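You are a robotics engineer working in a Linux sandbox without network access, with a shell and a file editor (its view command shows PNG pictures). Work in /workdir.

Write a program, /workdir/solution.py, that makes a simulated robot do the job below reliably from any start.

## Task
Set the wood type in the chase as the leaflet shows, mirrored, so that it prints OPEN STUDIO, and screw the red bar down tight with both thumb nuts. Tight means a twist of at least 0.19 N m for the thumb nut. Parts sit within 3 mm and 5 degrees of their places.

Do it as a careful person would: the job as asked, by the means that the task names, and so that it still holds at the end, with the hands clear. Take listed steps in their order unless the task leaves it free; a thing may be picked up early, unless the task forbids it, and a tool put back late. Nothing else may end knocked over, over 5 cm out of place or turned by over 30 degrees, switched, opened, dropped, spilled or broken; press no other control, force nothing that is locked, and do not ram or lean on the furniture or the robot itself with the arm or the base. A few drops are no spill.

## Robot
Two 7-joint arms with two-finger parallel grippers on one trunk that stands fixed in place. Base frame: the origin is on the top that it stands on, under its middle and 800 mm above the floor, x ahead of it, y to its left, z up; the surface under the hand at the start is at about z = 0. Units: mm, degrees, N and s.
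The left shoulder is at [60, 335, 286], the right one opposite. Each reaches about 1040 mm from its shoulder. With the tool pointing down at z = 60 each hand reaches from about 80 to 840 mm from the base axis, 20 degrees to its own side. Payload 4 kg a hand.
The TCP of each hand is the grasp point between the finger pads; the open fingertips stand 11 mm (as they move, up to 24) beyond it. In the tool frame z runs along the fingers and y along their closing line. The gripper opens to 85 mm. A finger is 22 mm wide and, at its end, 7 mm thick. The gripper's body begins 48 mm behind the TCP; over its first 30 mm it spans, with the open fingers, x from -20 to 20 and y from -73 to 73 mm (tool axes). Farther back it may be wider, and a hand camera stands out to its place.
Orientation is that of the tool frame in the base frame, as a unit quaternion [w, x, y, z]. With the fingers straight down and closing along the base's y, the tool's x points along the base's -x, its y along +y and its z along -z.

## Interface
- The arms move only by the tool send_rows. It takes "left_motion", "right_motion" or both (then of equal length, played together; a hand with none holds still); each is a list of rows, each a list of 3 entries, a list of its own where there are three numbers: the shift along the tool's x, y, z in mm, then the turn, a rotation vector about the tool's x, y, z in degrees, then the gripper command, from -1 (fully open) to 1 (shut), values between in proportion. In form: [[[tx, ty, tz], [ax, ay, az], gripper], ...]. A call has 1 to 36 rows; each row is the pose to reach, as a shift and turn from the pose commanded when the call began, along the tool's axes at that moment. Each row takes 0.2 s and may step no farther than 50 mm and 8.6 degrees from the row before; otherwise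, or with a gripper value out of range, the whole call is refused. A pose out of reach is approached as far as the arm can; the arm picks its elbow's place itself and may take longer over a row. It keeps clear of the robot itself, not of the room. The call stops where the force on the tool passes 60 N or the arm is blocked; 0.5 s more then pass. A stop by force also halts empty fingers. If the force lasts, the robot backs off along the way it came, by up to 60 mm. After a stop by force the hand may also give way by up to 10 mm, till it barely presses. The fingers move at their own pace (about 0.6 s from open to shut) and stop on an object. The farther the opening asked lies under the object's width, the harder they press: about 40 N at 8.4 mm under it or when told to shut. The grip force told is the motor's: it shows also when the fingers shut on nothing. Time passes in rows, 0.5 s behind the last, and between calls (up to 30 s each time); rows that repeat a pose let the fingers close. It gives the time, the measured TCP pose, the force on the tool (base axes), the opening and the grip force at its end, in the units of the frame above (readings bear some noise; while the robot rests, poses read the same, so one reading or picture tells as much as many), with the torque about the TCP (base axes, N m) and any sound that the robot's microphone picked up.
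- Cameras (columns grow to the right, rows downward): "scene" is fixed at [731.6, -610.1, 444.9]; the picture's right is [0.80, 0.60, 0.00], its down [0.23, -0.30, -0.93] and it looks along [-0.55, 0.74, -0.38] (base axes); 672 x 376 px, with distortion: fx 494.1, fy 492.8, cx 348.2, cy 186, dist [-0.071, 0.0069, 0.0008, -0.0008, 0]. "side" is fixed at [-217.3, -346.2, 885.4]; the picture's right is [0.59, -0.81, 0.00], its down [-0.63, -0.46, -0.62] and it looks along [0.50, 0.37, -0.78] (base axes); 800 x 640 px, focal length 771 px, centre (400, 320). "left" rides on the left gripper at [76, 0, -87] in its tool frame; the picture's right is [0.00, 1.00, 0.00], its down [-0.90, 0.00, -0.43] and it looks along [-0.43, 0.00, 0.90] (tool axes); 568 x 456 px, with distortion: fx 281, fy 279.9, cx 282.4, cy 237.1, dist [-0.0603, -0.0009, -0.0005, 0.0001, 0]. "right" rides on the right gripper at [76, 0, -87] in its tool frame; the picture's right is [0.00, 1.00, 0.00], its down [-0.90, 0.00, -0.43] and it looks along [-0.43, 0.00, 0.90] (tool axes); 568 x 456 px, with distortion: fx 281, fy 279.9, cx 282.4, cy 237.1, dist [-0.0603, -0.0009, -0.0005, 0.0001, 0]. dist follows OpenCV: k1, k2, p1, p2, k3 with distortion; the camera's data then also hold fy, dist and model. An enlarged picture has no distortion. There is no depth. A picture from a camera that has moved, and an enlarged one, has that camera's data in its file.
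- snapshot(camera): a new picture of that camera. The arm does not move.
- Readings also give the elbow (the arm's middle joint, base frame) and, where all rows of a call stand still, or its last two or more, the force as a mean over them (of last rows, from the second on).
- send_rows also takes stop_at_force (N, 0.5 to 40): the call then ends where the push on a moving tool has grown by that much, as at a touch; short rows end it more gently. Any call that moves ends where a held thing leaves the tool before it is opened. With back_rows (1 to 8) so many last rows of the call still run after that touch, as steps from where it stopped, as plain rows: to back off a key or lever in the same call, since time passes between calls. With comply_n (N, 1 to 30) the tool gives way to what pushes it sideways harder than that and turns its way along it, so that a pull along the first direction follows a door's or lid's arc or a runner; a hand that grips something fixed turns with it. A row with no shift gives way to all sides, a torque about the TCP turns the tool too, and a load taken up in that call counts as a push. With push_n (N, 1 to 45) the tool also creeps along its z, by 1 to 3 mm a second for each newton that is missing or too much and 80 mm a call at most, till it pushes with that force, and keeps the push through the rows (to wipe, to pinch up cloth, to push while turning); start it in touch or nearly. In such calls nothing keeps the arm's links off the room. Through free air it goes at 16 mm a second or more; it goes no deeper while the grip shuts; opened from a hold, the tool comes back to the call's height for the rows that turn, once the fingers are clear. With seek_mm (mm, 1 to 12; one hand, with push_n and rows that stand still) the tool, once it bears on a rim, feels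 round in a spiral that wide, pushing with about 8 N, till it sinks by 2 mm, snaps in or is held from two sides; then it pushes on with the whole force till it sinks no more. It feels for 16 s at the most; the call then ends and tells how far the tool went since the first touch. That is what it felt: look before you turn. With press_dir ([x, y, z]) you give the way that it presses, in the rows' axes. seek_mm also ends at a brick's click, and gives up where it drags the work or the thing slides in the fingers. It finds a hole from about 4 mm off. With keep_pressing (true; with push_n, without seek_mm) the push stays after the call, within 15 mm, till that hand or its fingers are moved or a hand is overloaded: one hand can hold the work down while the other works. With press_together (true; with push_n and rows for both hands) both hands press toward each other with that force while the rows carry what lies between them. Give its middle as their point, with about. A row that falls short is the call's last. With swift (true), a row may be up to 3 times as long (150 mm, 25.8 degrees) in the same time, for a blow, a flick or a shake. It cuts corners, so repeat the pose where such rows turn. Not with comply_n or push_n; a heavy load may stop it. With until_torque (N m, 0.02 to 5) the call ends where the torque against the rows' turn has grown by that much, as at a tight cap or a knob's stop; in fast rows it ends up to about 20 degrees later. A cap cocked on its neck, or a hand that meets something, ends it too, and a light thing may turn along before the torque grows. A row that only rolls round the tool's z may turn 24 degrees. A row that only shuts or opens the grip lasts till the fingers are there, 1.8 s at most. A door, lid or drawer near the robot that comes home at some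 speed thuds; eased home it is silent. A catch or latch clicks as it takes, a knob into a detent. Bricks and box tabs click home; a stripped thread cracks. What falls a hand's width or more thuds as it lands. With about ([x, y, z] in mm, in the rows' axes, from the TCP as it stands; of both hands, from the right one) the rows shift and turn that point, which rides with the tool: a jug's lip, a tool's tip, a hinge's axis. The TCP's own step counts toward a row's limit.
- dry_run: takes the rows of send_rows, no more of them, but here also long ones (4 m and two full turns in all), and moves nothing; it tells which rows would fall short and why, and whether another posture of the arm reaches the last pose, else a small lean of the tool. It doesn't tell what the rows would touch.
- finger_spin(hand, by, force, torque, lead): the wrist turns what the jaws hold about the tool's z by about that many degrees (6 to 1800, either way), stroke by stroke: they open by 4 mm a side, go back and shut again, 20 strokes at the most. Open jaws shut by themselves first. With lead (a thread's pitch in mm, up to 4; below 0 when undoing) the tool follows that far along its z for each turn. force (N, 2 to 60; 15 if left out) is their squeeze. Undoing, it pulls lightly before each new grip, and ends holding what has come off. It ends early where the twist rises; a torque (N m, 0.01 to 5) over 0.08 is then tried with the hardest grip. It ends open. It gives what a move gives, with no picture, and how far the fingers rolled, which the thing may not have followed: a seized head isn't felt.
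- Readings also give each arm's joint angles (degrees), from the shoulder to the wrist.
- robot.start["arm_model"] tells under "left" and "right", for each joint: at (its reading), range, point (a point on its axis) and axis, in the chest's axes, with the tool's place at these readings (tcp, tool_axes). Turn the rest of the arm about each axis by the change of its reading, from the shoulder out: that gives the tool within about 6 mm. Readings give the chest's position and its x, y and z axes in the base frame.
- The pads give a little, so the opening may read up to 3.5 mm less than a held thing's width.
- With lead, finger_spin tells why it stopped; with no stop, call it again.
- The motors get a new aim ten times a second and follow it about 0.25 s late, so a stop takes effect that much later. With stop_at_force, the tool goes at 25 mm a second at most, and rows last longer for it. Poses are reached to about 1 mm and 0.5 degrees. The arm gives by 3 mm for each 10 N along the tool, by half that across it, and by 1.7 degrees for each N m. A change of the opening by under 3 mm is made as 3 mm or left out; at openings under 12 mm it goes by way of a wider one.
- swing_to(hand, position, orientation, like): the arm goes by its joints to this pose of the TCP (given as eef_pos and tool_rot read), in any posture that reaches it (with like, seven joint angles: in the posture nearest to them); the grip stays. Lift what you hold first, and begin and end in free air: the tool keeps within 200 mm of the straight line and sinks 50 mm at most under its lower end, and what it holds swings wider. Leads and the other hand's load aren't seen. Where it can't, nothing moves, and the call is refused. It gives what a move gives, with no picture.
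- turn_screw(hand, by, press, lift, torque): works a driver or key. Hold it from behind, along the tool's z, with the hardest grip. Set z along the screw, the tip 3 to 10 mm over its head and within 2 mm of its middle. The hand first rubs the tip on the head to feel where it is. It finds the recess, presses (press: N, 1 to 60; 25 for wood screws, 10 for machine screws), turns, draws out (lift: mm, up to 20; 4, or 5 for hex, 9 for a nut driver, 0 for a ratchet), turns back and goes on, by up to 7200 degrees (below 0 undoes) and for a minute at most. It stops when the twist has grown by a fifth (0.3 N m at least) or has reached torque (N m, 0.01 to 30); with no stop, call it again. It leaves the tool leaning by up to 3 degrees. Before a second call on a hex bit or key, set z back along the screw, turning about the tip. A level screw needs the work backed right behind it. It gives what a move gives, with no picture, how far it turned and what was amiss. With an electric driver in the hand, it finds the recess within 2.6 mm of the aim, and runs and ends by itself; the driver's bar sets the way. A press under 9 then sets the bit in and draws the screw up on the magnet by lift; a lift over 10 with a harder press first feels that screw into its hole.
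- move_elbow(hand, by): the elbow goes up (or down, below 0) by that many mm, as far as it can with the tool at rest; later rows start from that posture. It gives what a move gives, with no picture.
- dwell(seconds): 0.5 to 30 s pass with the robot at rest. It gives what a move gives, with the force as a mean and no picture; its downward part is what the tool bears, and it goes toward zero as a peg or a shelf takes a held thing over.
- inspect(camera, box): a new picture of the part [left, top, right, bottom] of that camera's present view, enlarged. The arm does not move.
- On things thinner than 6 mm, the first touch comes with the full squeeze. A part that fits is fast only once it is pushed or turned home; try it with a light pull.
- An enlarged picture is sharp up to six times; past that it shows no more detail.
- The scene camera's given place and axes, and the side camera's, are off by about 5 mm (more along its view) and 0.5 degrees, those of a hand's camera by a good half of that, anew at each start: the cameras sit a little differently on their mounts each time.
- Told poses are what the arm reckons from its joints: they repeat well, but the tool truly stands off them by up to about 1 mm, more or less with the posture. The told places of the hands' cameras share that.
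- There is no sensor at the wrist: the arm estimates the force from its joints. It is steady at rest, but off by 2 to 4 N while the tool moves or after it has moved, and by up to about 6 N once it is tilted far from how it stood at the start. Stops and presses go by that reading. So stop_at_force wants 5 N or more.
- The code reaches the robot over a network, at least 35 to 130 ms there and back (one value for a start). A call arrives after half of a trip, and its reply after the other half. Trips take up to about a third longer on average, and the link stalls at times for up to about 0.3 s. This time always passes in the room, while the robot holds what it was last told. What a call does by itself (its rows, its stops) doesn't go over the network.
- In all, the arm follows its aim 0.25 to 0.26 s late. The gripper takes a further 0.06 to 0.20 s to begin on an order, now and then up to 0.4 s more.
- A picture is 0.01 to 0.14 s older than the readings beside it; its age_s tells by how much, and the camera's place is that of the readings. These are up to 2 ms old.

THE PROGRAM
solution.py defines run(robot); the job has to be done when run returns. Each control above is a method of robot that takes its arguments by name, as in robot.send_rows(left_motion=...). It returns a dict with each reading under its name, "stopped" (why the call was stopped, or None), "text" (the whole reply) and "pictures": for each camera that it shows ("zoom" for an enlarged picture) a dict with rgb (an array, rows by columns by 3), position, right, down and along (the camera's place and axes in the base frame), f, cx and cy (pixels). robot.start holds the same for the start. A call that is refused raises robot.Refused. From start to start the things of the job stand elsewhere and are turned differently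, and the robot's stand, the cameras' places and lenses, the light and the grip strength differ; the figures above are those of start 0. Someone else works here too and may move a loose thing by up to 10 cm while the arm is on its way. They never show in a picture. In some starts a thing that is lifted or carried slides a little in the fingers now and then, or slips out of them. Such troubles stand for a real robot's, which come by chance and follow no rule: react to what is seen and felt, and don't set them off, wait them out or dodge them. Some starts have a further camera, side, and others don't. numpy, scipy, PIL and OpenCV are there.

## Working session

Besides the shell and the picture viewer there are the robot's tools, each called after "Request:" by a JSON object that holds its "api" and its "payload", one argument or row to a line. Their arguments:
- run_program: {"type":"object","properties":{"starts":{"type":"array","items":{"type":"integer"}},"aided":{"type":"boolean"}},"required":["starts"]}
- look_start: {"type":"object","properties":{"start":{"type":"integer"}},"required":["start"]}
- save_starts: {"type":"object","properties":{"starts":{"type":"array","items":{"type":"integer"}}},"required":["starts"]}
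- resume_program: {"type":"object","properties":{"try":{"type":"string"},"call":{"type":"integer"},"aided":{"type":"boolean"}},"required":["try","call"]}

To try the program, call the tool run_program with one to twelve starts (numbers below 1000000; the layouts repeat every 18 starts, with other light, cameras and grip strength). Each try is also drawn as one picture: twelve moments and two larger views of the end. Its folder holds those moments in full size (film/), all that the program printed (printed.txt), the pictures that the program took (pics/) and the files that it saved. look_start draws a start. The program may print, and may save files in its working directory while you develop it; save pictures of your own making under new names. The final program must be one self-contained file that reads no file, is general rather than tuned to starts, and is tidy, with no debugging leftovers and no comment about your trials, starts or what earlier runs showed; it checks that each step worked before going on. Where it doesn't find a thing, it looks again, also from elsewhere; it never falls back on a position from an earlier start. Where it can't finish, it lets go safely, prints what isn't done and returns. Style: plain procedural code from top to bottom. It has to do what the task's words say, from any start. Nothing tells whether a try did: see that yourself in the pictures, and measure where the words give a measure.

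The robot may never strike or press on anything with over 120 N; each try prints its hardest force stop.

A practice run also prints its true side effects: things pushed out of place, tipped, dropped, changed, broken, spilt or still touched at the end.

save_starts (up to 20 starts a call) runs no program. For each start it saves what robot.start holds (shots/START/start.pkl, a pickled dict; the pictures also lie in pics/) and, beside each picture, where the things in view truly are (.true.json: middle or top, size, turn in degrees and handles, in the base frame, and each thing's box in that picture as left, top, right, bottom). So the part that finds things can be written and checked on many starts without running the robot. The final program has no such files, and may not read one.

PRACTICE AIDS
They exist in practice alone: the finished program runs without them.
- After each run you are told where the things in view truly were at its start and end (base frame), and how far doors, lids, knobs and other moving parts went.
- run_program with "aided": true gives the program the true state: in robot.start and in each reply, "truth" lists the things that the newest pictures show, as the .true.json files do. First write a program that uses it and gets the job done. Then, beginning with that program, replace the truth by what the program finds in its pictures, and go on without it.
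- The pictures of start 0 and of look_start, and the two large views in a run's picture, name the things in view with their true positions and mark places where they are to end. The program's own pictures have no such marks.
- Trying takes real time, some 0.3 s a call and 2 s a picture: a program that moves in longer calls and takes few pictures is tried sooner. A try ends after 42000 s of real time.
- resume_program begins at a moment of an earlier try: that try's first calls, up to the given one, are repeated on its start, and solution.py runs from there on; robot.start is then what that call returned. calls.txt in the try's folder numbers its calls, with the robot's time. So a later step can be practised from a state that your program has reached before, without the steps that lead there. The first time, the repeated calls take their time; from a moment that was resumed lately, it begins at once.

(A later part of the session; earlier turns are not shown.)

```bash
cd /workdir && cat src/00_head.py src/10_geometry.py src/20_arm.py src/25_space.py
```

```text
"""Sets OPEN STUDIO in wood type, mirrored, in the chase and screws the red bar down. Units: mm, degrees, N."""
from itertools import product

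import cv2
import numpy as np
from numpy.linalg import norm
from scipy.optimize import least_squares
from scipy.spatial import KDTree
from scipy.spatial.transform import Rotation

X, Y, Z = np.eye(3)

# The robot.
HANDS = ("right", "left")
SIDE = {"right": -1, "left": 1}
DOWN = np.diag([-1.0, 1.0, -1.0])
JOINT_LIMITS = np.array([160, 110, 75, 144, 130, 112, 165])
MAST = (((0, 0, 0), (0, 0, 50), 54), ((-100, -24, 92), (68, 24, 92), 16), ((-10, 0, 100), (-10, 0, 900), 35))
OPEN, SHUT = 85, 0
HOVER, LIFT = 55, 45

# The things. A part's frame is at its middle, with y toward a letter's top. The chase's frame is at the middle of its
# floor, with x toward the head wall.
WIDTHS = {"O": 34, "P": 30, "E": 26, "N": 33, "S": 29, "T": 28, "U": 31, "D": 32, "I": 13}
SIZES = {letter: (width, 42, 23) for letter, width in WIDTHS.items()}
SIZES.update(spacer=(22, 42, 16), strip=(169, 13, 16), bar=(169, 46, 9), nut=(26, 26, 13), chase=(161, 194, 12))
FACED = [*WIDTHS, "nut"]
RELIEF, COLLAR, WALL, BOARD, FLOOR, HEAD, INNER = 3, 3, 12, 9, 12, 68.5, 85
STUDS = np.array([(-64.6, -44, 21.7), (-64.6, 44, 21.7)])
BOARD_BOX = np.array([(-100, -310, -FLOOR), (160, 310, BOARD - FLOOR)])
CHASE_BOXES = np.array([((HEAD, -97, -3), (80.5, 97, WALL)), ((-80.5, -97, -3), (HEAD, -INNER, WALL)),
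                        ((-80.5, INNER, -3), (HEAD, 97, WALL))] + [(top - (4, 4, top[2]), top + (4, 4, 0)) for top in STUDS])

# The forme: its lines from the robot's right to its left, the twist that the nuts get (N m) and their thread's pitch.
LINES = (["spacer", *"OPEN", "spacer"], [*"STUDIO"])
TIGHT, PITCH = 0.28, 1.25

# How the stations of a survey are shifted, to look again from elsewhere.
OFFSETS = ((0, 0), (30, -50), (-40, 40))

# A picture is read into maps: eight for the directions of edges, then one for each colour.
INK, WOOD, PALE, BRASS, RED, SHOULDER = range(8, 14)

# The strip is so plain that other things pass for it, unless it has to match better by this much.
DOUBT = {"strip": 0.08}

# How firmly a fit holds a pose's shifts and turns.
FREE = (0.05,) * 6
FLAT = (0.05, 0.05, 0.05, 100, 100, 0.05)
LEVEL = (0.05, 0.05, 100, 100, 100, 0.05)

# The turns that bring each side of a box up, its face first.
FACES = [Rotation.from_euler("xy", angles, degrees=True).as_matrix()
         for angles in ((0, 0), (0, 90), (0, -90), (90, 0), (-90, 0), (180, 0))]
# ---------------------------------------------------------------- geometry

def turn(axis, degrees):
    return cv2.Rodrigues(np.radians(degrees) * np.asarray(axis, float))[0]


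def turn_vector(R):
    return Rotation.from_matrix(R).as_rotvec(degrees=True)


def frame(R=np.eye(3), p=(0, 0, 0)):
    T = np.eye(4)
    T[:3, :3], T[:3, 3] = R, p
    return T


def shift(x=0, y=0, z=0):
    return frame(p=(x, y, z))


def twist(x):
    """The pose of a shift (mm) and a rotation vector (degrees)."""
    return frame(turn(x[3:6], 1), x[:3])


def inverse(T):
    return frame(T[:3, :3].T, -T[:3, :3].T @ T[:3, 3])


def apply(T, points):
    return np.asarray(points, float) @ T[:3, :3].T + T[:3, 3]


def apart(A, B):
    """The distance (mm) and the angle (degrees) between two poses."""
    return norm(A[:3, 3] - B[:3, 3]), norm(turn_vector(A[:3, :3].T @ B[:3, :3]))


def heading(T):
    return np.degrees(np.arctan2(T[1, 0] - T[0, 1], T[0, 0] + T[1, 1]))


def slope(direction):
    """The angle of a unit vector from straight up."""
    return np.degrees(np.arccos(np.clip(direction[2], -1, 1)))


def corners(low, high):
    return np.array(list(product(*zip(low, high))), float)


def box_distance(points, low, high):
    """The signed distance of points from a box."""
    out = np.maximum(low - points, points - high)
    return norm(np.maximum(out, 0), axis=-1) + np.minimum(out.max(-1), 0)


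def box_surface(low, high, step):
    axes = [np.linspace(a, b, int((b - a) / step) + 2) for a, b in zip(low, high)]
    grid = np.stack(np.meshgrid(*axes), -1).reshape(-1, 3)
    return grid[((grid == low) | (grid == high)).any(1)]


# ---------------------------------------------------------------- arm model

def chain(job, hand, angles):
    """The tool's pose and each joint's place and axis at these joint angles."""
    model = job["robot"].start["arm_model"][hand]
    T = frame(np.array(job["reading"]["chest axes"]).T, job["reading"]["chest position"])
    places, axes = [], []
    for angle, at, point, axis in zip(angles, model["at"], model["point"], model["axis"]):
        places.append(T[:3, :3] @ point + T[:3, 3])
        axes.append(T[:3, :3] @ axis)
        R = turn(axis, angle - at)
        T = T @ frame(R, point - R @ point)
    return T @ frame(np.array(model["tool_axes"]).T, model["tcp"]), np.array(places), np.array(axes)


def track(job, hand, angles, goal, rounds=3):
    """The joint angles that reach a near pose with the least motion, as the arm's controller does; or None."""
    angles = np.array(angles, float)
    for _ in range(rounds):
        T, places, axes = chain(job, hand, angles)
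        error = np.r_[(goal[:3, 3] - T[:3, 3]) / 300, cv2.Rodrigues(goal[:3, :3] @ T[:3, :3].T)[0][:, 0]]
        J = np.r_[np.cross(axes, T[:3, 3] - places).T / 300, axes.T]
        angles += np.degrees(J.T @ np.linalg.solve(J @ J.T + 1e-4 * np.eye(6), error))
    return angles if norm(error) < 0.03 else None


def comfortable(angles, spare=0):
    """Whether the elbow is up and all joints are clear of their ends."""
    return (angles is not None and (np.abs(angles) <= JOINT_LIMITS - spare * np.array([1, 0, 1, 0.1, 1, 0.5, 1])).all()
            and angles[1] > -12 and angles[3] > 14 + spare / 2)


def posture(job, hand, goal):
    """The joint angles that reach a pose with the elbow on top, or None."""
    upright, places, axes = chain(job, hand, np.zeros(7))
    upper, fore, wrist = np.diff([places[1, 2], places[3, 2], places[5, 2], upright[2, 3]])
    reach = apply(goal, (0, 0, -wrist)) - places[1]
    span = norm(reach)
    if not upper - fore < span < upper + fore:
        return None
    azimuth = np.degrees(np.arctan2(reach[1], reach[0]))
    lean = slope(reach / span) - np.degrees(np.arccos((upper ** 2 + span ** 2 - fore ** 2) / (2 * upper * span)))
    bend = np.degrees(np.arccos((span ** 2 - upper ** 2 - fore ** 2) / (2 * upper * fore)))
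    rest = (turn(Z, azimuth) @ turn(Y, lean + bend)).T @ goal[:3, :3] @ upright[:3, :3].T
    swivel = (np.degrees(np.arctan2(rest[1, 2], rest[0, 2])) + 90) % 180 - 90
    rest = turn(Z, -swivel) @ rest
    angles = np.array([azimuth, lean, 0, bend, swivel, np.degrees(np.arctan2(rest[0, 2], rest[2, 2])),
                       np.degrees(np.arctan2(rest[1, 0], rest[1, 1]))])
    angles[::2] *= np.sign(axes[::2, 2])
    angles = track(job, hand, angles, goal, 4)
    return angles if comfortable(angles, 12) else None


def tool_pose(job, hand):
    w, x, y, z = job["reading"][hand + "_tool_rot"]
    return frame(Rotation.from_quat([x, y, z, w]).as_matrix(), job["reading"][hand + "_eef_pos"])


def joint_angles(job, hand):
    return np.array(job["reading"][hand + "_joint angles"])


def finger_gap(job, hand):
    return job["reading"][hand + "_finger_gap"]


def finger_tip(opening):
    """How far the fingertips stand beyond the TCP: they swing on links 57.5 mm long."""
    return np.sqrt(57.5 ** 2 - (opening / 2 - 5.7) ** 2) - 33


def hand_boxes(opening):
    """The hand as boxes (low and high corner) in the tool frame. The two pads come first."""
    tip, y = finger_tip(opening), opening / 2
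    finger = [((-11, y, tip - 38), (11, y + 7.5, tip)), ((-7.5, y, tip - 38), (7.5, y + 13.5, tip - 6)),
              ((-14, y - 4, tip - 60), (14, y + 31, tip - 38))]
    boxes = []
    for low, high in finger:
        boxes += [(low, high), ((low[0], -high[1], low[2]), (high[0], -low[1], high[2]))]
    boxes += [((-20, -62 - y / 4, -96), (20, 62 + y / 4, -46)), ((-47, -42, -150), (38, 42, -82)),
              ((38, -24, -125), (98, 24, -82)), ((35, -46, -170), (79, 46, -136)), ((-44, -44, -350), (44, 44, -150))]
    return np.array(boxes, float)




# ---------------------------------------------------------------- free space

def part_boxes(kind):
    half = np.array(SIZES[kind]) / 2
    if kind in WIDTHS:
        return [(-half, half - RELIEF * Z), ((2.3, 2.3, 0) - half, half - (2.3, 2.3, 0))]
    return [(-half, half)]


def solids(job, but=None):
    """The chase and the parts whose places are known, each as a pose and a box's corners."""
    return [(job["chase"], *box) for box in CHASE_BOXES if job["chase"] is not None] + [
        (part["pose"], *box) for part in job["parts"] if part is not but and part["pose"] is not None
        for box in part_boxes(part["kind"])]


def ground(job, points):
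    """The height of the table, the board or the chase's floor under points."""
    if job["chase"] is None:
        return np.full(len(points), FLOOR)
    on_board = box_distance(apply(inverse(job["board"]), points)[:, :2], *BOARD_BOX[:, :2]) < 0
    in_chase = (np.abs(apply(inverse(job["chase"]), points)[:, :2]) < np.array(SIZES["chase"][:2]) / 2).all(1)
    return np.where(in_chase, FLOOR, BOARD * on_board)


def obstacles(job, hand, but=None):
    """What a hand must keep clear of, as balls (middle and radius): the things, the room and the parked robot."""
    groups = [(apply(T, box_surface(low, high, 4)), 0) for T, low, high in solids(job, but)] + [(job["room"], 4)]
    if job["chase"] is not None:
        rim = box_surface(*BOARD_BOX, 4)
        groups.append((apply(job["board"], rim[box_distance(rim[:, :2], *BOARD_BOX[:, :2]) > -1]), 0))
    groups += [(box_surface(low, high, 10), radius) for low, high, radius in MAST]
    for arm in HANDS:
        tool, places, _ = chain(job, arm, posture(job, arm, parking(arm)))
        groups.append((np.linspace(places[1] * (1, 1, 0), places[1], 16), 60))
        if arm != hand:
            joints = [places[1], places[3], places[5], tool[:3, 3]]
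            groups += [(np.linspace(a, b, 20), radius) for a, b, radius in zip(joints, joints[1:], (72, 65, 110))]
    return np.vstack([np.c_[points, np.full(len(points), radius)] for points, radius in groups])


def clearance(job, balls, tool, boxes):
    """How far boxes in the tool's frame stay from the balls and the ground, up to 30 mm."""
    local = apply(inverse(tool), balls[:, :3])
    points = apply(tool, np.vstack([corners(*box) for box in boxes]))
    gap = min((points[:, 2] - ground(job, points)).min(), 30)
    near = box_distance(local, boxes[:, 0].min(0), boxes[:, 1].max(0)) - balls[:, 3] < gap
    local, radii = local[near], balls[near, 3]
    return min((box_distance(local, *box) - radii).min(initial=gap) for box in boxes)


def load_boxes(job, hand):
    """The hand as it is, with what it holds."""
    boxes = hand_boxes(finger_gap(job, hand))
    if job["held"] is None or job["held"]["hand"] != hand:
        return boxes
    half = np.array(SIZES[job["held"]["kind"]]) / 2
    points = apply(job["held"]["pose"], corners(-half, half))
    return np.vstack([boxes, [(points.min(0), points.max(0))]])


# ---------------------------------------------------------------- moving

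def line(start, goal, step=45, long_way=False):
    """Poses at even steps from one pose to another. The long way, the tool rolls round the other side."""
    change = start[:3, :3].T @ goal[:3, :3]
    roll = heading(change)
    lean = turn_vector(change @ turn(Z, -roll))
    roll -= long_way * np.copysign(360, roll)
    count = int(max(norm(goal[:3, 3] - start[:3, 3]) / step, (abs(roll) + norm(lean)) / 8.3)) + 1
    return [frame(start[:3, :3] @ turn(lean, k) @ turn(Z, roll * k), (1 - k) * start[:3, 3] + k * goal[:3, 3])
            for k in np.arange(1, count + 1) / count]


def send(job, hand, poses, opening=None, **options):
    """Moves the tool through poses, with a new opening if one is given. Tells whether nothing stopped it."""
    if opening is not None:
        job["opening"][hand] = opening
    grip = float(np.clip(1 - job["opening"][hand] / 42.5, -1, 1))
    for first in range(0, len(poses), 36):
        steps = inverse(tool_pose(job, hand)) @ np.array(poses[first:first + 36])
        rows = [[T[:3, 3].tolist(), turn_vector(T[:3, :3]).tolist(), grip] for T in steps]
        job["reading"] = job["robot"].send_rows(**{hand + "_motion": rows}, **options)
        if job["reading"]["stopped"]:
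            return False
    return True


def straight(job, hand, goal, step=25, opening=None, **options):
    return send(job, hand, line(tool_pose(job, hand), goal, step) + [goal], opening, **options)


def set_fingers(job, hand, opening):
    send(job, hand, [tool_pose(job, hand)] * 2, opening)


def settle(job, hand, goal):
    """Takes out what is left of a move's error. For free air only."""
    for _ in range(4):
        distance, angle = apart(tool_pose(job, hand), goal)
        if distance < 0.25 and angle < 0.15:
            break
        straight(job, hand, goal)


def route(job, hand, goal):
    """Poses that lead to a goal clear of everything and within the joints' ranges, or None."""
    start, balls, boxes = tool_pose(job, hand), obstacles(job, hand), load_boxes(job, hand)
    needed = min(12, clearance(job, balls, start, boxes) - 1, clearance(job, balls, goal, boxes) - 1)
    ways = [[]]
    for height, hub in product((0, 200, 300), (None, (380, 0), (400, 250 * SIDE[hand]), (400, -150 * SIDE[hand]))):
        up, over = (shift(z=max(height - T[2, 3], 0)) @ T for T in (start, goal))
        middle = [frame(turn(Z, heading(T @ frame(DOWN))) @ DOWN, (*hub, max(height, 130))) for T in (up, over)] if hub else []
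        ways.append([up, *middle, over])
    for way, long_way in product(ways, (False, True)):
        stops = [start, *way, goal]
        poses = [T for k, (a, b) in enumerate(zip(stops, stops[1:])) if max(apart(a, b)) > 0.01
                 for T in line(a, b, 35, long_way and k == len(way) // 2)]
        angles = joint_angles(job, hand)
        for k, T in enumerate(poses):
            before, angles = angles, track(job, hand, angles, T)
            if (not comfortable(angles, min(4 * k - 12, 0)) or np.abs(angles - before).max() > 25
                    or clearance(job, balls, T, boxes) < needed):
                break
        else:
            return poses
    return None


def swing(job, hand, goal):
    """Goes to a high pose by the joints, ending with the elbow on top."""
    x, y, z, w = Rotation.from_matrix(goal[:3, :3]).as_quat()
    job["reading"] = job["robot"].swing_to(hand=hand, position=goal[:3, 3].tolist(), orientation=[w, x, y, z],
                                           like=posture(job, hand, goal).tolist())


def go(job, hand, goal, opening=None):
    """Travels to a pose in free air. Tells whether the tool got there."""
    if abs(joint_angles(job, hand)[2]) > 30 and joint_angles(job, hand)[1] > 15:
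        job["reading"] = job["robot"].move_elbow(hand=hand, by=300)
    poses = route(job, hand, goal)
    if poses is None or not send(job, hand, poses + [goal] * 2, opening):
        return False
    distance, angle = apart(tool_pose(job, hand), goal)
    return distance < 4 and angle < 3


def side_pose(hand, x, y, z=350):
    """The tool pointing down, on the hand's own side for y above zero, with its camera looking outward."""
    return frame(turn(Z, 90 * SIDE[hand]) @ DOWN, (x, y * SIDE[hand], z))


def parking(hand):
    return side_pose(hand, 420, 570, 300)


def park(job, hand):
    """Takes a hand up and out to its own side, and leaves its arm with the elbow on top."""
    home = parking(hand)
    if apart(tool_pose(job, hand), home)[0] > 10 and not go(job, hand, home):
        straight(job, hand, shift(z=max(home[2, 3] - tool_pose(job, hand)[2, 3], 0)) @ tool_pose(job, hand), 45)
    if apart(tool_pose(job, hand), home)[0] > 10 or not comfortable(joint_angles(job, hand), 35):
        swing(job, hand, home)


def use(job, hand):
    """Gets ready to work with a hand: parks the other, and this one too if its arm is badly bent."""
    park(job, HANDS[hand == HANDS[0]])
    if not comfortable(joint_angles(job, hand)):
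        park(job, hand)
```

```bash
cd /workdir && cat src/30_models.py src/40_vision.py src/45_search.py src/48_find.py
```

```text
# ---------------------------------------------------------------- models of the things

def rectangle(x, y, width, height):
    return [(x + i * width / 2, y + j * height / 2) for i, j in ((1, 1), (-1, 1), (-1, -1), (1, -1))]


def circle(x, y, radius):
    return [(x + radius * np.cos(a), y + radius * np.sin(a)) for a in np.radians(np.arange(0, 360, 22.5))]


def glyph(letter):
    """The outlines of a mirrored letter: counter-clockwise round the ink, clockwise round a counter."""
    a, b, s, c = WIDTHS[letter] / 2 - 2.35, 18.8, 6.3, 5.6
    counter = rectangle(0, 0, 2 * (a - s), 2 * (b - s))[::-1]
    half = {"O": [(a, c - b), (a, b - c), (a - c, b), (c - a, b)],
            "I": [(a, -b), (a, b)],
            "N": [(a, -b), (a, b), (a - s, b), (s - a, -4.8), (s - a, b)],
            "S": [(a, c - b), (a, s - b), (s - a, s - b), (s - a, -s / 2), (a - c, -s / 2), (a, c - s / 2),
                  (a, b - c), (a - c, b), (c - a, b)]}
    if letter in half:
        return [half[letter] + [(-x, -y) for x, y in half[letter]]] + [counter] * (letter == "O")
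    return {"D": [[(a, b), (c - a, b), (-a, b - c), (-a, c - b), (c - a, -b), (a, -b)], counter],
            "U": [[(-a, b), (-a, c - b), (c - a, -b), (a - c, -b), (a, c - b), (a, b), (a - s, b), (a - s, s - b),
                   (s - a, s - b), (s - a, b)]],
            "P": [[(a, b), (c - a, b), (-a, b - c), (-a, 1.1), (c - a, -4.6), (a - s, -4.6), (a - s, -b), (a, -b)],
                  rectangle(0, 7.1, 2 * (a - s), 10.8)[::-1]],
            "E": [[(a, b), (-a, b), (-a, b - s), (a - s, b - s), (a - s, s / 2), (3.2 - a, s / 2), (3.2 - a, -s / 2),
                   (a - s, -s / 2), (a - s, s - b), (-a, s - b), (-a, -b), (a, -b)]],
            "T": [[(a, b), (-a, b), (-a, b - s), (-s / 2, b - s), (-s / 2, -b), (s / 2, -b), (s / 2, b - s),
                   (a, b - s)]]}[letter]


def prism(outline, bottom, top, step, colour, style="free", radius=0.0):
    """The marks on an upright prism's edges and sides.

    A mark is a row: its place, the edge's direction, the normals of the two faces that meet there, the edge's radius,
    the fewest and the most of these faces that face the camera when the mark shows, and its colour (0 on an edge).
    A dark "relief" shows only its far top edge and its near foot, a "hole" its rims and a "collar" its near top edge.
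    """
    ring = np.c_[outline, np.zeros(len(outline))]
    sides = np.roll(ring, -1, 0) - ring
    normals = np.cross(sides, Z) / norm(sides, axis=1)[:, None]
    marks = []
    for corner, side, out, before in zip(ring, sides, normals, np.roll(normals, 1, 0)):
        count = max(round(norm(side) / step), 1)
        for p in corner + np.outer((np.arange(count) + 0.5) / count, side):
            rims = {"free": [(top, out, Z, 1, 2, 0), (bottom, out, -Z, 1, 2, 0), ((top + bottom) / 2, out, out, 2, 2, colour)],
                    "relief": [(top, out, Z, 1, 1, 0), (bottom, out, Z, 2, 2, 0)],
                    "hole": [(top, Z, Z, 2, 2, 0), (bottom, -Z, -Z, 2, 2, 0)],
                    "collar": [(z, out, 0.6 * out + 0.8 * Z, 2, 2, c) for z, c in ((top, 0), ((top + bottom) / 2, colour))]}[style]
            marks += [np.r_[p + z * Z, side / norm(side), a, b, radius * (not rest[2]), rest] for z, a, b, *rest in rims]
        if style == "free":
            sharp = out @ before < 0.5
            for z in np.arange(bottom + step / 2, top, step):
                marks.append(np.r_[corner + z * Z, Z, out, before, radius * sharp, 1, 1 + sharp, 0])
    return marks


def patch(outlines, z, normal, step, colour):
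    """The colour marks on the level face within these outlines."""
    shapes = [np.float32(outline) for outline in outlines]
    low, high = np.vstack(shapes).min(0), np.vstack(shapes).max(0)
    marks = []
    for x, y in product(*(np.arange(a + 1.3, b, step) for a, b in zip(low, high))):
        depths = np.array([cv2.pointPolygonTest(shape, (float(x), float(y)), True) for shape in shapes])
        if (depths > 0).sum() % 2 and np.abs(depths).min() > 1:
            marks.append(np.r_[x, y, z, X, normal, normal, 0, 2, 2, colour])
    return marks


def moved_marks(marks, T):
    return np.c_[apply(T, marks[:, :3]), (marks[:, 3:12].reshape(-1, 3, 3) @ T[:3, :3].T).reshape(-1, 9), marks[:, 12:]]


def make_marks(kind):
    """All marks of a thing in its own frame, shuffled."""
    width, length, height = SIZES[kind]
    body, top = rectangle(0, 0, width, length), height / 2
    if kind == "chase":
        foot = -width / 2
        walls = [*body[2:], *body[:2], (foot, INNER), (HEAD, INNER), (HEAD, -INNER), (foot, -INNER)]
        marks = prism(walls, -3, WALL, 7, INK, radius=1) + patch([walls], WALL, Z, 8, INK)
        marks = [mark for mark in marks if mark[2] == WALL or abs(mark[1]) > INNER + 5 or mark[0] > HEAD + 5]
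        for x, y, z in STUDS:
            marks += prism(circle(x, y, 3), z, z, 5, INK, "hole")
    elif kind in WIDTHS:
        ink = glyph(kind)
        marks = prism(body, -top, top - RELIEF, 4, WOOD, radius=0.5) + patch([body], -top, -Z, 6, WOOD)
        marks += patch(ink, top, Z, 3.5, INK) + patch([body] + ink, top - RELIEF, Z, 3.5, SHOULDER)
        for outline in ink:
            marks += prism(outline, top - RELIEF, top, 3.5, WOOD, "relief")
    elif kind == "nut":
        wheel, collar, hole = (circle(0, 0, radius) for radius in (width / 2, 9, 4.1))
        marks = prism(wheel, COLLAR - top, top, 3, BRASS) + patch([wheel, hole], top, Z, 3.5, BRASS)
        marks += prism(hole[::-1], -top, top, 3, BRASS, "hole")
        under = prism(collar, top - COLLAR, top, 2, BRASS, "collar") + patch([collar, hole], top, Z, 3.5, BRASS)
        marks += list(moved_marks(np.array(under + patch([wheel, collar], top - COLLAR, Z, 3.5, BRASS)), frame(FACES[5])))
    else:
        colour, holes = (RED, [circle(x, -11, 4.5) for x in (-44, 44)]) if kind == "bar" else (PALE, [])
        step = 6 if width > 100 else 3
        marks = prism(body, -top, top, step, colour, radius=0.5)
        marks += patch([body] + holes, top, Z, 1.5 * step, colour) + patch([body] + holes, -top, -Z, 1.5 * step, colour)
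        for hole in holes:
            marks += prism(hole[::-1], -top, top, step, colour, "hole")
    return np.random.default_rng(0).permutation(np.array(marks))


MARKS = {kind: make_marks(kind) for kind in SIZES}


# ---------------------------------------------------------------- matching models to pictures

def camera(job, view):
    """The pose of a view's camera, with its mount's error taken out."""
    return view["told"] @ job["mounts"][view["hand"]]


def pixels(view, points):
    """Where points, given in the camera's frame, lie in a picture."""
    return points[..., :2] / np.maximum(points[..., 2:], 1) * view["f"] + view["middle"]


def inside(view, places, border):
    return ((places > border) & (places < np.array(view["tone"].shape[1::-1]) - 1 - border)).all(-1)


def hidden(points, eye, solids):
    """Which points lie behind or in one of the solids (a pose and a box's corners), seen from the eye."""
    behind = np.zeros(len(points), bool)
    for T, low, high in solids:
        start = apply(inverse(T), eye)
        ray = apply(inverse(T), points) - start + 1e-9
        a, b = (low - start) / ray, (high - start) / ray
        enter, leave = np.minimum(a, b).max(1), np.maximum(a, b).min(1)
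        behind |= (enter < leave) & (enter < 1) & (leave > 0)
    return behind


def facing(marks, eyes):
    """For eyes given in the model's frame: which marks show, and whether both of their faces do."""
    count = sum(eyes @ marks[:, k:k + 3].T > (marks[:, :3] * marks[:, k:k + 3]).sum(1) for k in (6, 9))
    return (count >= marks[:, 13]) & (count <= marks[:, 14]), count == 2


def shown_marks(job, view, marks, pose, solids):
    """The marks of a thing that a view shows. A mark on a rounded edge moves to where that edge is seen."""
    seen_from = camera(job, view)
    eye = apply(inverse(pose), seen_from[:3, 3])
    shows, both = facing(marks, eye)
    marks, both = marks[shows], both[shows]
    out = marks[:, 6:9] + marks[:, 9:12]
    grazing = np.cross(eye - marks[:, :3], marks[:, 3:6])
    grazing *= (np.sign((grazing * out).sum(1)) / norm(grazing, axis=1))[:, None]
    marks[:, :3] += marks[:, 12:13] * (np.where(both[:, None], out * 0.707, grazing) - out)
    points = apply(pose, marks[:, :3])
    keep = inside(view, pixels(view, apply(inverse(seen_from), points)), 4)
    return marks[keep & ~hidden(points, seen_from[:3, 3], [*view["solids"], *solids])]


def edge_planes(view, marks, M, reach):
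    """Finds the picture's edge near each edge mark; M takes the marks into the camera's frame.

    Gives the marks' places and the normals of the planes through the camera and those edges.
    """
    marks = marks[marks[:, 15] == 0]
    if not len(marks):
        return np.zeros((2, 0, 3))
    points = apply(M, marks[:, :3])
    places = pixels(view, points)
    along = pixels(view, apply(M, marks[:, :3] + marks[:, 3:6])) - places
    along /= norm(along, axis=1)[:, None]
    across = along[:, ::-1] * (1, -1)
    span = np.maximum(reach * view["f"] / points[:, 2:], 1.5)
    steps = np.arange(-int(span.max()) - 3, int(span.max()) + 4)
    grid = places[:, None] + steps[:, None] * across[:, None]
    profile = sum(cv2.remap(view["tone"], np.float32(grid + k * along[:, None]), None, cv2.INTER_LINEAR,
                            borderMode=cv2.BORDER_REPLICATE) for k in (-2, 0, 2)) / 3
    rise, steps = norm(profile[:, 2:] - profile[:, :-2], axis=2), steps[2:-2]
    before, here, after = rise[:, :-2], rise[:, 1:-1], rise[:, 2:]
    merit = (here > np.maximum(before, 0.04)) & (here >= after) & (np.abs(steps) <= span + 0.5)
    merit = merit * np.sqrt(here) * np.exp(-(steps / span) ** 2)
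    best = np.arange(len(marks)), merit.argmax(1)
    offset = steps[best[1]] + (before - after)[best] / np.minimum(2 * (before - 2 * here + after)[best], -1e-6)
    rays = np.c_[places + offset[:, None] * across - view["middle"], np.full(len(marks), view["f"])]
    normals = np.cross(rays, np.c_[along, np.zeros(len(marks))])
    return np.array([marks[:, :3], normals / norm(normals, axis=1)[:, None]])[:, merit[best] > 0]


def refine(job, views, marks, pose, solids=(), stiffness=FREE, reaches=(3, 2, 1.2, 0.8), axes=np.eye(3)):
    """A model's pose, fitted to the edges in the views. The stiffness holds its shifts and turns along the axes."""
    shown = [shown_marks(job, view, marks, pose, solids) for view in views]
    pivot = frame(axes, apply(pose, marks[:, :3].mean(0)))
    cameras = [inverse(pivot) @ camera(job, view) for view in views]
    placed, moved, stiffness = inverse(pivot) @ pose, np.zeros(6), np.square(stiffness)
    for reach in reaches:
        J, misses = [], []
        for view, seen, C in zip(views, shown, cameras):
            points, normals = edge_planes(view, seen, inverse(C) @ placed, reach)
            points, normals = apply(placed, points), normals @ C[:3, :3].T
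            J.append(np.c_[normals, np.radians(np.cross(points, normals))])
            misses.append(((points - C[:3, 3]) * normals).sum(1))
        J, misses, step = np.vstack(J), np.concatenate(misses), np.zeros(6)
        for width in reach / np.array([2, 3, 4, 4, 4, 4]):
            weighted = J.T / (1 + ((misses + J @ step) / width) ** 2) ** 2
            step = -np.linalg.solve(weighted @ J + np.diag(stiffness), weighted @ misses + stiffness * moved)
        placed, moved = twist(step) @ placed, moved + step
    return pivot @ placed


def camera_pose(picture):
    axes = np.array([picture["right"], picture["down"], picture["along"]]).T
    return frame(Rotation.from_matrix(axes).as_matrix(), picture["position"])


def make_view(picture, hand, tool, opening):
    return {"tone": np.log(cv2.GaussianBlur(np.float32(picture["rgb"]), (0, 0), 0.7) + 40), "hand": hand,
            "told": camera_pose(picture), "f": picture["f"], "middle": np.array([picture["cx"], picture["cy"]]) - 0.5,
            "solids": [(tool, low - 1, high + 1) for low, high in hand_boxes(opening)[:7]]}


def read_maps(tone):
    """How much each pixel looks like an edge in each of eight directions, and like each colour."""
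    dx, dy = (cv2.Sobel(tone, -1, *order, scale=1 / 4) for order in ((1, 0), (0, 1)))
    xx, xy, yy = (np.einsum("ijk,ijk->ij", a, b) for a, b in ((dx, dx), (dx, dy), (dy, dy)))
    near = np.ones((3, 3), np.uint8)
    strongest = cv2.dilate(xx + yy, near) + 0.06 ** 2
    maps = [cv2.dilate(np.square((xx * s * s - 2 * xy * s * c + yy * c * c) / strongest), near)
            for c, s in np.float32([(np.cos(a), np.sin(a)) for a in np.arange(8) * np.pi / 8])]
    return np.array(maps + colour_maps(tone))


def ramp(value, zero, one):
    return np.clip((value - zero) / (one - zero), 0, 1)


def colour_maps(tone):
    """How much each pixel looks like ink, type wood, pale wood, brass, red paint and a letter's lit shoulder."""
    red, green, blue = cv2.split(tone)
    u, v = red - green, green - blue
    brass, paint = ramp(v - u, 0.22, 0.33), ramp(u - v, 0.12, 0.25)
    wood = ramp(u + v, 0.08, 0.2) * ramp(u - 0.62 * v, -0.01, 0.035) * (1 - paint)
    pale = ramp(u + v, 0.02, 0.12) * ramp(u - 0.62 * v, 0.06, 0.02) * (1 - brass)
    return [ramp(red, 5, 4.75) * ramp(u + v, 0.32, 0.18), wood, pale, brass, paint, np.maximum(wood, 0.7 * pale)]


def foreshortening(marks, eyes):
    """How large (0 to 1) each mark looks from each eye: the piece of a face that it lies on, or else its edge."""
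    rays = eyes[:, None] - marks[:, :3]
    along, square = (np.abs(np.einsum("nki,ki->nk", rays, marks[:, k:k + 3])) / norm(rays, axis=2) for k in (3, 6))
    return np.where((marks[:, 6:9] == marks[:, 9:12]).all(1), square, np.sqrt(1.0001 - along ** 2))


def sweep(job, view, marks, poses, shifts, grain):
    """How well (0 to 1) a view's edges and its colours agree with a model at each pose moved by each shift.

    The picture is read at grain mm a pixel; the marks may miss by about as much.
    """
    to_camera = inverse(camera(job, view))
    M = to_camera @ poses
    centre = M[:, :3, 3].mean(0)
    scale = min(centre[2] / view["f"] / grain, 1.5)
    places = pixels(view, marks[:, :3] @ M[:, :3, :3].swapaxes(1, 2) + M[:, None, :3, 3])
    moves = pixels(view, centre + shifts @ to_camera[:3, :3].T) - pixels(view, centre)
    corner = np.floor(places.min((0, 1)) + moves.min(0) - 3 / scale)
    size = np.ceil(places.max((0, 1)) + moves.max(0) + 3 / scale - corner).astype(int)
    window = cv2.getRectSubPix(view["tone"], size, corner + (size - 1) / 2)
    maps = read_maps(cv2.resize(window, None, fx=scale, fy=scale, interpolation=cv2.INTER_AREA if scale < 1 else cv2.INTER_CUBIC))
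    along = pixels(view, (marks[:, :3] + marks[:, 3:6]) @ M[:, :3, :3].swapaxes(1, 2) + M[:, None, :3, 3]) - places
    edge = marks[:, 15] == 0
    layer = np.where(edge, np.round(np.arctan2(along[..., 1], along[..., 0]) * 8 / np.pi) % 8, marks[:, 15])
    first = (np.floor((places - corner + 0.5) * scale) @ (1, maps.shape[2]) + layer * maps[0].size).astype(np.int32)
    steps = (np.round(moves * scale) @ (1, maps.shape[2])).astype(np.int32)
    eyes = -np.einsum("nji,nj->ni", M[:, :3, :3], M[:, :3, 3])
    shows = facing(marks, eyes)[0]
    sorts = (shows * foreshortening(marks, eyes))[:, None] * np.array([edge, ~edge])
    weights = np.float32(sorts / np.maximum(sorts.sum(2, keepdims=True), 1))
    scores = [weight[:, seen] @ maps.take(start[seen, None] + steps) for weight, seen, start in zip(weights, shows, first)]
    return np.stack(scores, 1)


def pooled(sweeps):
    """One score from the sweeps of several views. The worst are left out, for glare and for what stands in the way."""
    edges, colours = np.sort(sweeps, axis=0).swapaxes(0, 1)
    return 0.6 * edges[len(edges) // 3:].mean(0) + 0.4 * colours[(len(edges) * 2) // 3:].mean(0)


def grid(reach, step, axes=(X, Y)):
    """Shifts along the axes, a step apart and up to the reach."""
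    count = round(reach / step)
    return np.array(list(product(range(-count, count + 1), repeat=len(axes)))) * step @ np.array(axes)


# ---------------------------------------------------------------- finding things

def views_of(job, views, point, radius, count):
    """The sharpest views, each from another place, that show a ball round the point."""
    ranked = []
    for view in views:
        seen_from = camera(job, view)
        local = apply(inverse(seen_from), point)
        if local[2] > 30 and inside(view, pixels(view, local), radius * view["f"] / local[2]):
            ranked.append((norm(local) * local[2] / view["f"] / max(seen_from[2, 3] - point[2], 1), seen_from[:3, 3], view))
    chosen = []
    for _, eye, view in sorted(ranked, key=lambda entry: entry[0]):
        if (len(chosen) < count and all(norm(eye - other) > 10 for other, _ in chosen)
                and not hidden(point[None], eye, view["solids"])[0]):
            chosen.append((eye, view))
    return [view for _, view in chosen]


def agreement(job, views, marks, poses, shifts, grain):
    return pooled([sweep(job, view, marks, np.array(poses), shifts, grain) for view in views])


def best_of(job, views, marks, poses, shifts, grain):
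    """The best score of a sweep, and its pose."""
    scores = agreement(job, views, marks, poses, shifts, grain)
    i, k = np.unravel_index(scores.argmax(), scores.shape)
    return scores[i, k], frame(p=shifts[k]) @ poses[i]


def closeness(job, views, marks, poses, solids, grain):
    """How closely (0 to 1) the views agree with what they show of a model, at each of some poses near the first."""
    shown = [shown_marks(job, view, marks, poses[0], solids) for view in views]
    return pooled([sweep(job, view, seen, np.array(poses), np.zeros((1, 3)), grain)[..., 0] if len(seen) > 20
                   else np.zeros((2, len(poses))) for view, seen in zip(views, shown)])


def match(job, views, marks, pose, solids=()):
    return closeness(job, views, marks, [pose], solids, 0.45)[0]


def collar_shows(job, view, pose):
    """Whether the upper end of a nut has the ring-shaped edge of its collar."""
    radii = np.arange(6, 11.1, 0.5) if pose[2, 2] > 0 else np.arange(7.5, 10.6, 0.5)
    rings = np.array([np.c_[circle(0, 0, radius), np.full(16, np.copysign(6.3, pose[2, 2]))] for radius in radii])
    places = pixels(view, apply(inverse(camera(job, view)) @ pose, rings))
    tone = cv2.remap(view["tone"], np.float32(places), None, cv2.INTER_LINEAR, borderMode=cv2.BORDER_REPLICATE).mean(2)
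    return np.percentile(np.abs(tone[4:] + tone[:-4] - 2 * tone[2:-2]).max(0), 75) > 0.12


def likeness(job, views, kind, pose, solids):
    """How closely the views agree with a thing at a pose. A nut's two ends differ so little that they get a test."""
    score = match(job, views, MARKS[kind], pose, solids)
    if kind == "nut" and abs(pose[2, 2]) > 0.6:
        return score - 0.2 * ((np.mean([collar_shows(job, view, pose) for view in views]) >= 0.5) == (pose[2, 2] > 0))
    return score


def refit(job, views, marks, pose, solids, stiffness):
    """A model's pose fitted anew, where it and the solids round it may seem to have shifted by a few millimetres."""
    moves = [frame(p=offset) for offset in sorted(grid(5, 1), key=norm)]
    move = moves[closeness(job, views, marks, np.array(moves) @ pose, solids, 0.7).argmax()]
    return refine(job, views, marks, move @ pose, [(move @ T, *box) for T, *box in solids], stiffness, (1.5, 1.2, 0.8, 0.6))


def lying(kind, face, place, yaws, supports):
    """The poses of a thing that lies level at a place with a given side up."""
    lowest = (MARKS[kind][:, :3] @ face[2]).min()
    return [frame(turn(Z, yaw) @ face, (*place[:2], support - lowest)) for yaw in yaws for support in supports]


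def spots(job, views, kind, face, cells):
    """The poses in the cells (64 mm squares) where something like this thing may lie, the likeliest first.

    A long thing is swept for in coarse steps, so its spots are ranked again in finer ones.
    """
    radius, marks, found = norm(SIZES[kind][:2]) / 2, MARKS[kind][:110], []
    step = 4 if radius < 50 else 8
    yaws = np.arange(0, 360 if kind == "chase" else 180, 60 * step / radius)
    shifts = grid(32 + step, step)
    for cell in cells:
        seeing = views_of(job, views, cell + 15 * Z, 40 + 0.3 * radius, 4)
        if not seeing:
            continue
        poses = lying(kind, face, cell, yaws, cell[2:])
        scores = agreement(job, seeing, marks, poses, shifts, step / 2)
        square = scores.max(0).reshape(int(len(shifts) ** 0.5), -1)
        peaks = np.pad((square == cv2.dilate(square, np.ones((5, 5))))[1:-1, 1:-1], 1)
        found += [(scores[:, k].max(), frame(p=shifts[k]) @ poses[scores[:, k].argmax()], seeing) for k in np.flatnonzero(peaks)]
    found.sort(key=lambda entry: -entry[0])
    if radius > 50:
        finer = [(turn(Z, yaw), z * Z) for yaw in np.arange(-4, 5, 2) for z in (-4.5, 4.5)]
        found = [best_of(job, seeing, MARKS[kind][:250], [frame(R @ pose[:3, :3], pose[:3, 3] + up) for R, up in finer], grid(8, 2), 1.2)
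                 for _, pose, seeing in found[:100]]
    return [entry[1] for entry in sorted(found, key=lambda entry: -entry[0])]


def roughly(job, views, options, guess):
    """The level poses about the guess that suit the options (a kind and the side that is up), the best first."""
    sectors, shifts = [np.arange(a, a + 90, 10) for a in range(0, 360, 90)], grid(12, 3)
    if SIZES[options[0][0]][0] > 100:
        yaw = np.degrees(np.arctan2(guess[1, 0], guess[0, 0]))
        sectors, shifts = [yaw + a + np.arange(-8, 9, 2) for a in (0, 180)], grid(18, 3)
    found = []
    for kind, face in options:
        support = guess[2, 3] + (MARKS[kind][:, :3] @ face[2]).min()
        for yaws in [[0]] if kind == "nut" and abs(face[2, 2]) > 0.5 else sectors:
            poses = lying(kind, face, guess[:2, 3], yaws, np.maximum(support + np.array([-4.5, 4.5]), 0))
            found.append((*best_of(job, views[:3], MARKS[kind][:200], poses, shifts, 1.5), kind))
    return [(kind, pose) for _, pose, kind in sorted(found, key=lambda entry: -entry[0])]


def identify(job, views, options, guess, solids=(), leaning=False):
    """Fits of the options to what lies about at the guess, each as a score, a kind and a pose, the best first."""
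    radius = norm(SIZES[options[0][0]][:2]) / 2
    views = views_of(job, views, guess[:3, 3], min(radius, 40), 5)
    found = []
    for kind, rough in roughly(job, views, options, guess)[:6] if views else []:
        marks = MARKS[kind]
        for tilts in [grid(0, 1)] + leaning * [grid(52, 13) if kind == "nut" else grid(30, 15)]:
            pose, free = rough, len(tilts) > 1
            for leans, yaw, grain in ((tilts, 10, 1.5), (grid(5 * free, 5), 4, 0.9)):
                poses = [frame(turn(lean + k * yaw * Z, min(25 / radius, 1)) @ pose[:3, :3], pose[:3, 3])
                         for lean in leans for k in (-1, 0, 1)]
                pose = best_of(job, views[:4], marks[:200], poses, grid(4 * grain, 2 * grain, np.eye(3)), grain)[1]
            pose = refine(job, views, marks, pose, solids, FREE if free else FLAT, (2, 1.5, 1, 0.8))
            found.append((likeness(job, views, kind, pose, solids) - 0.01 * free, kind, pose))
    return sorted(found, key=lambda entry: -entry[0])
```

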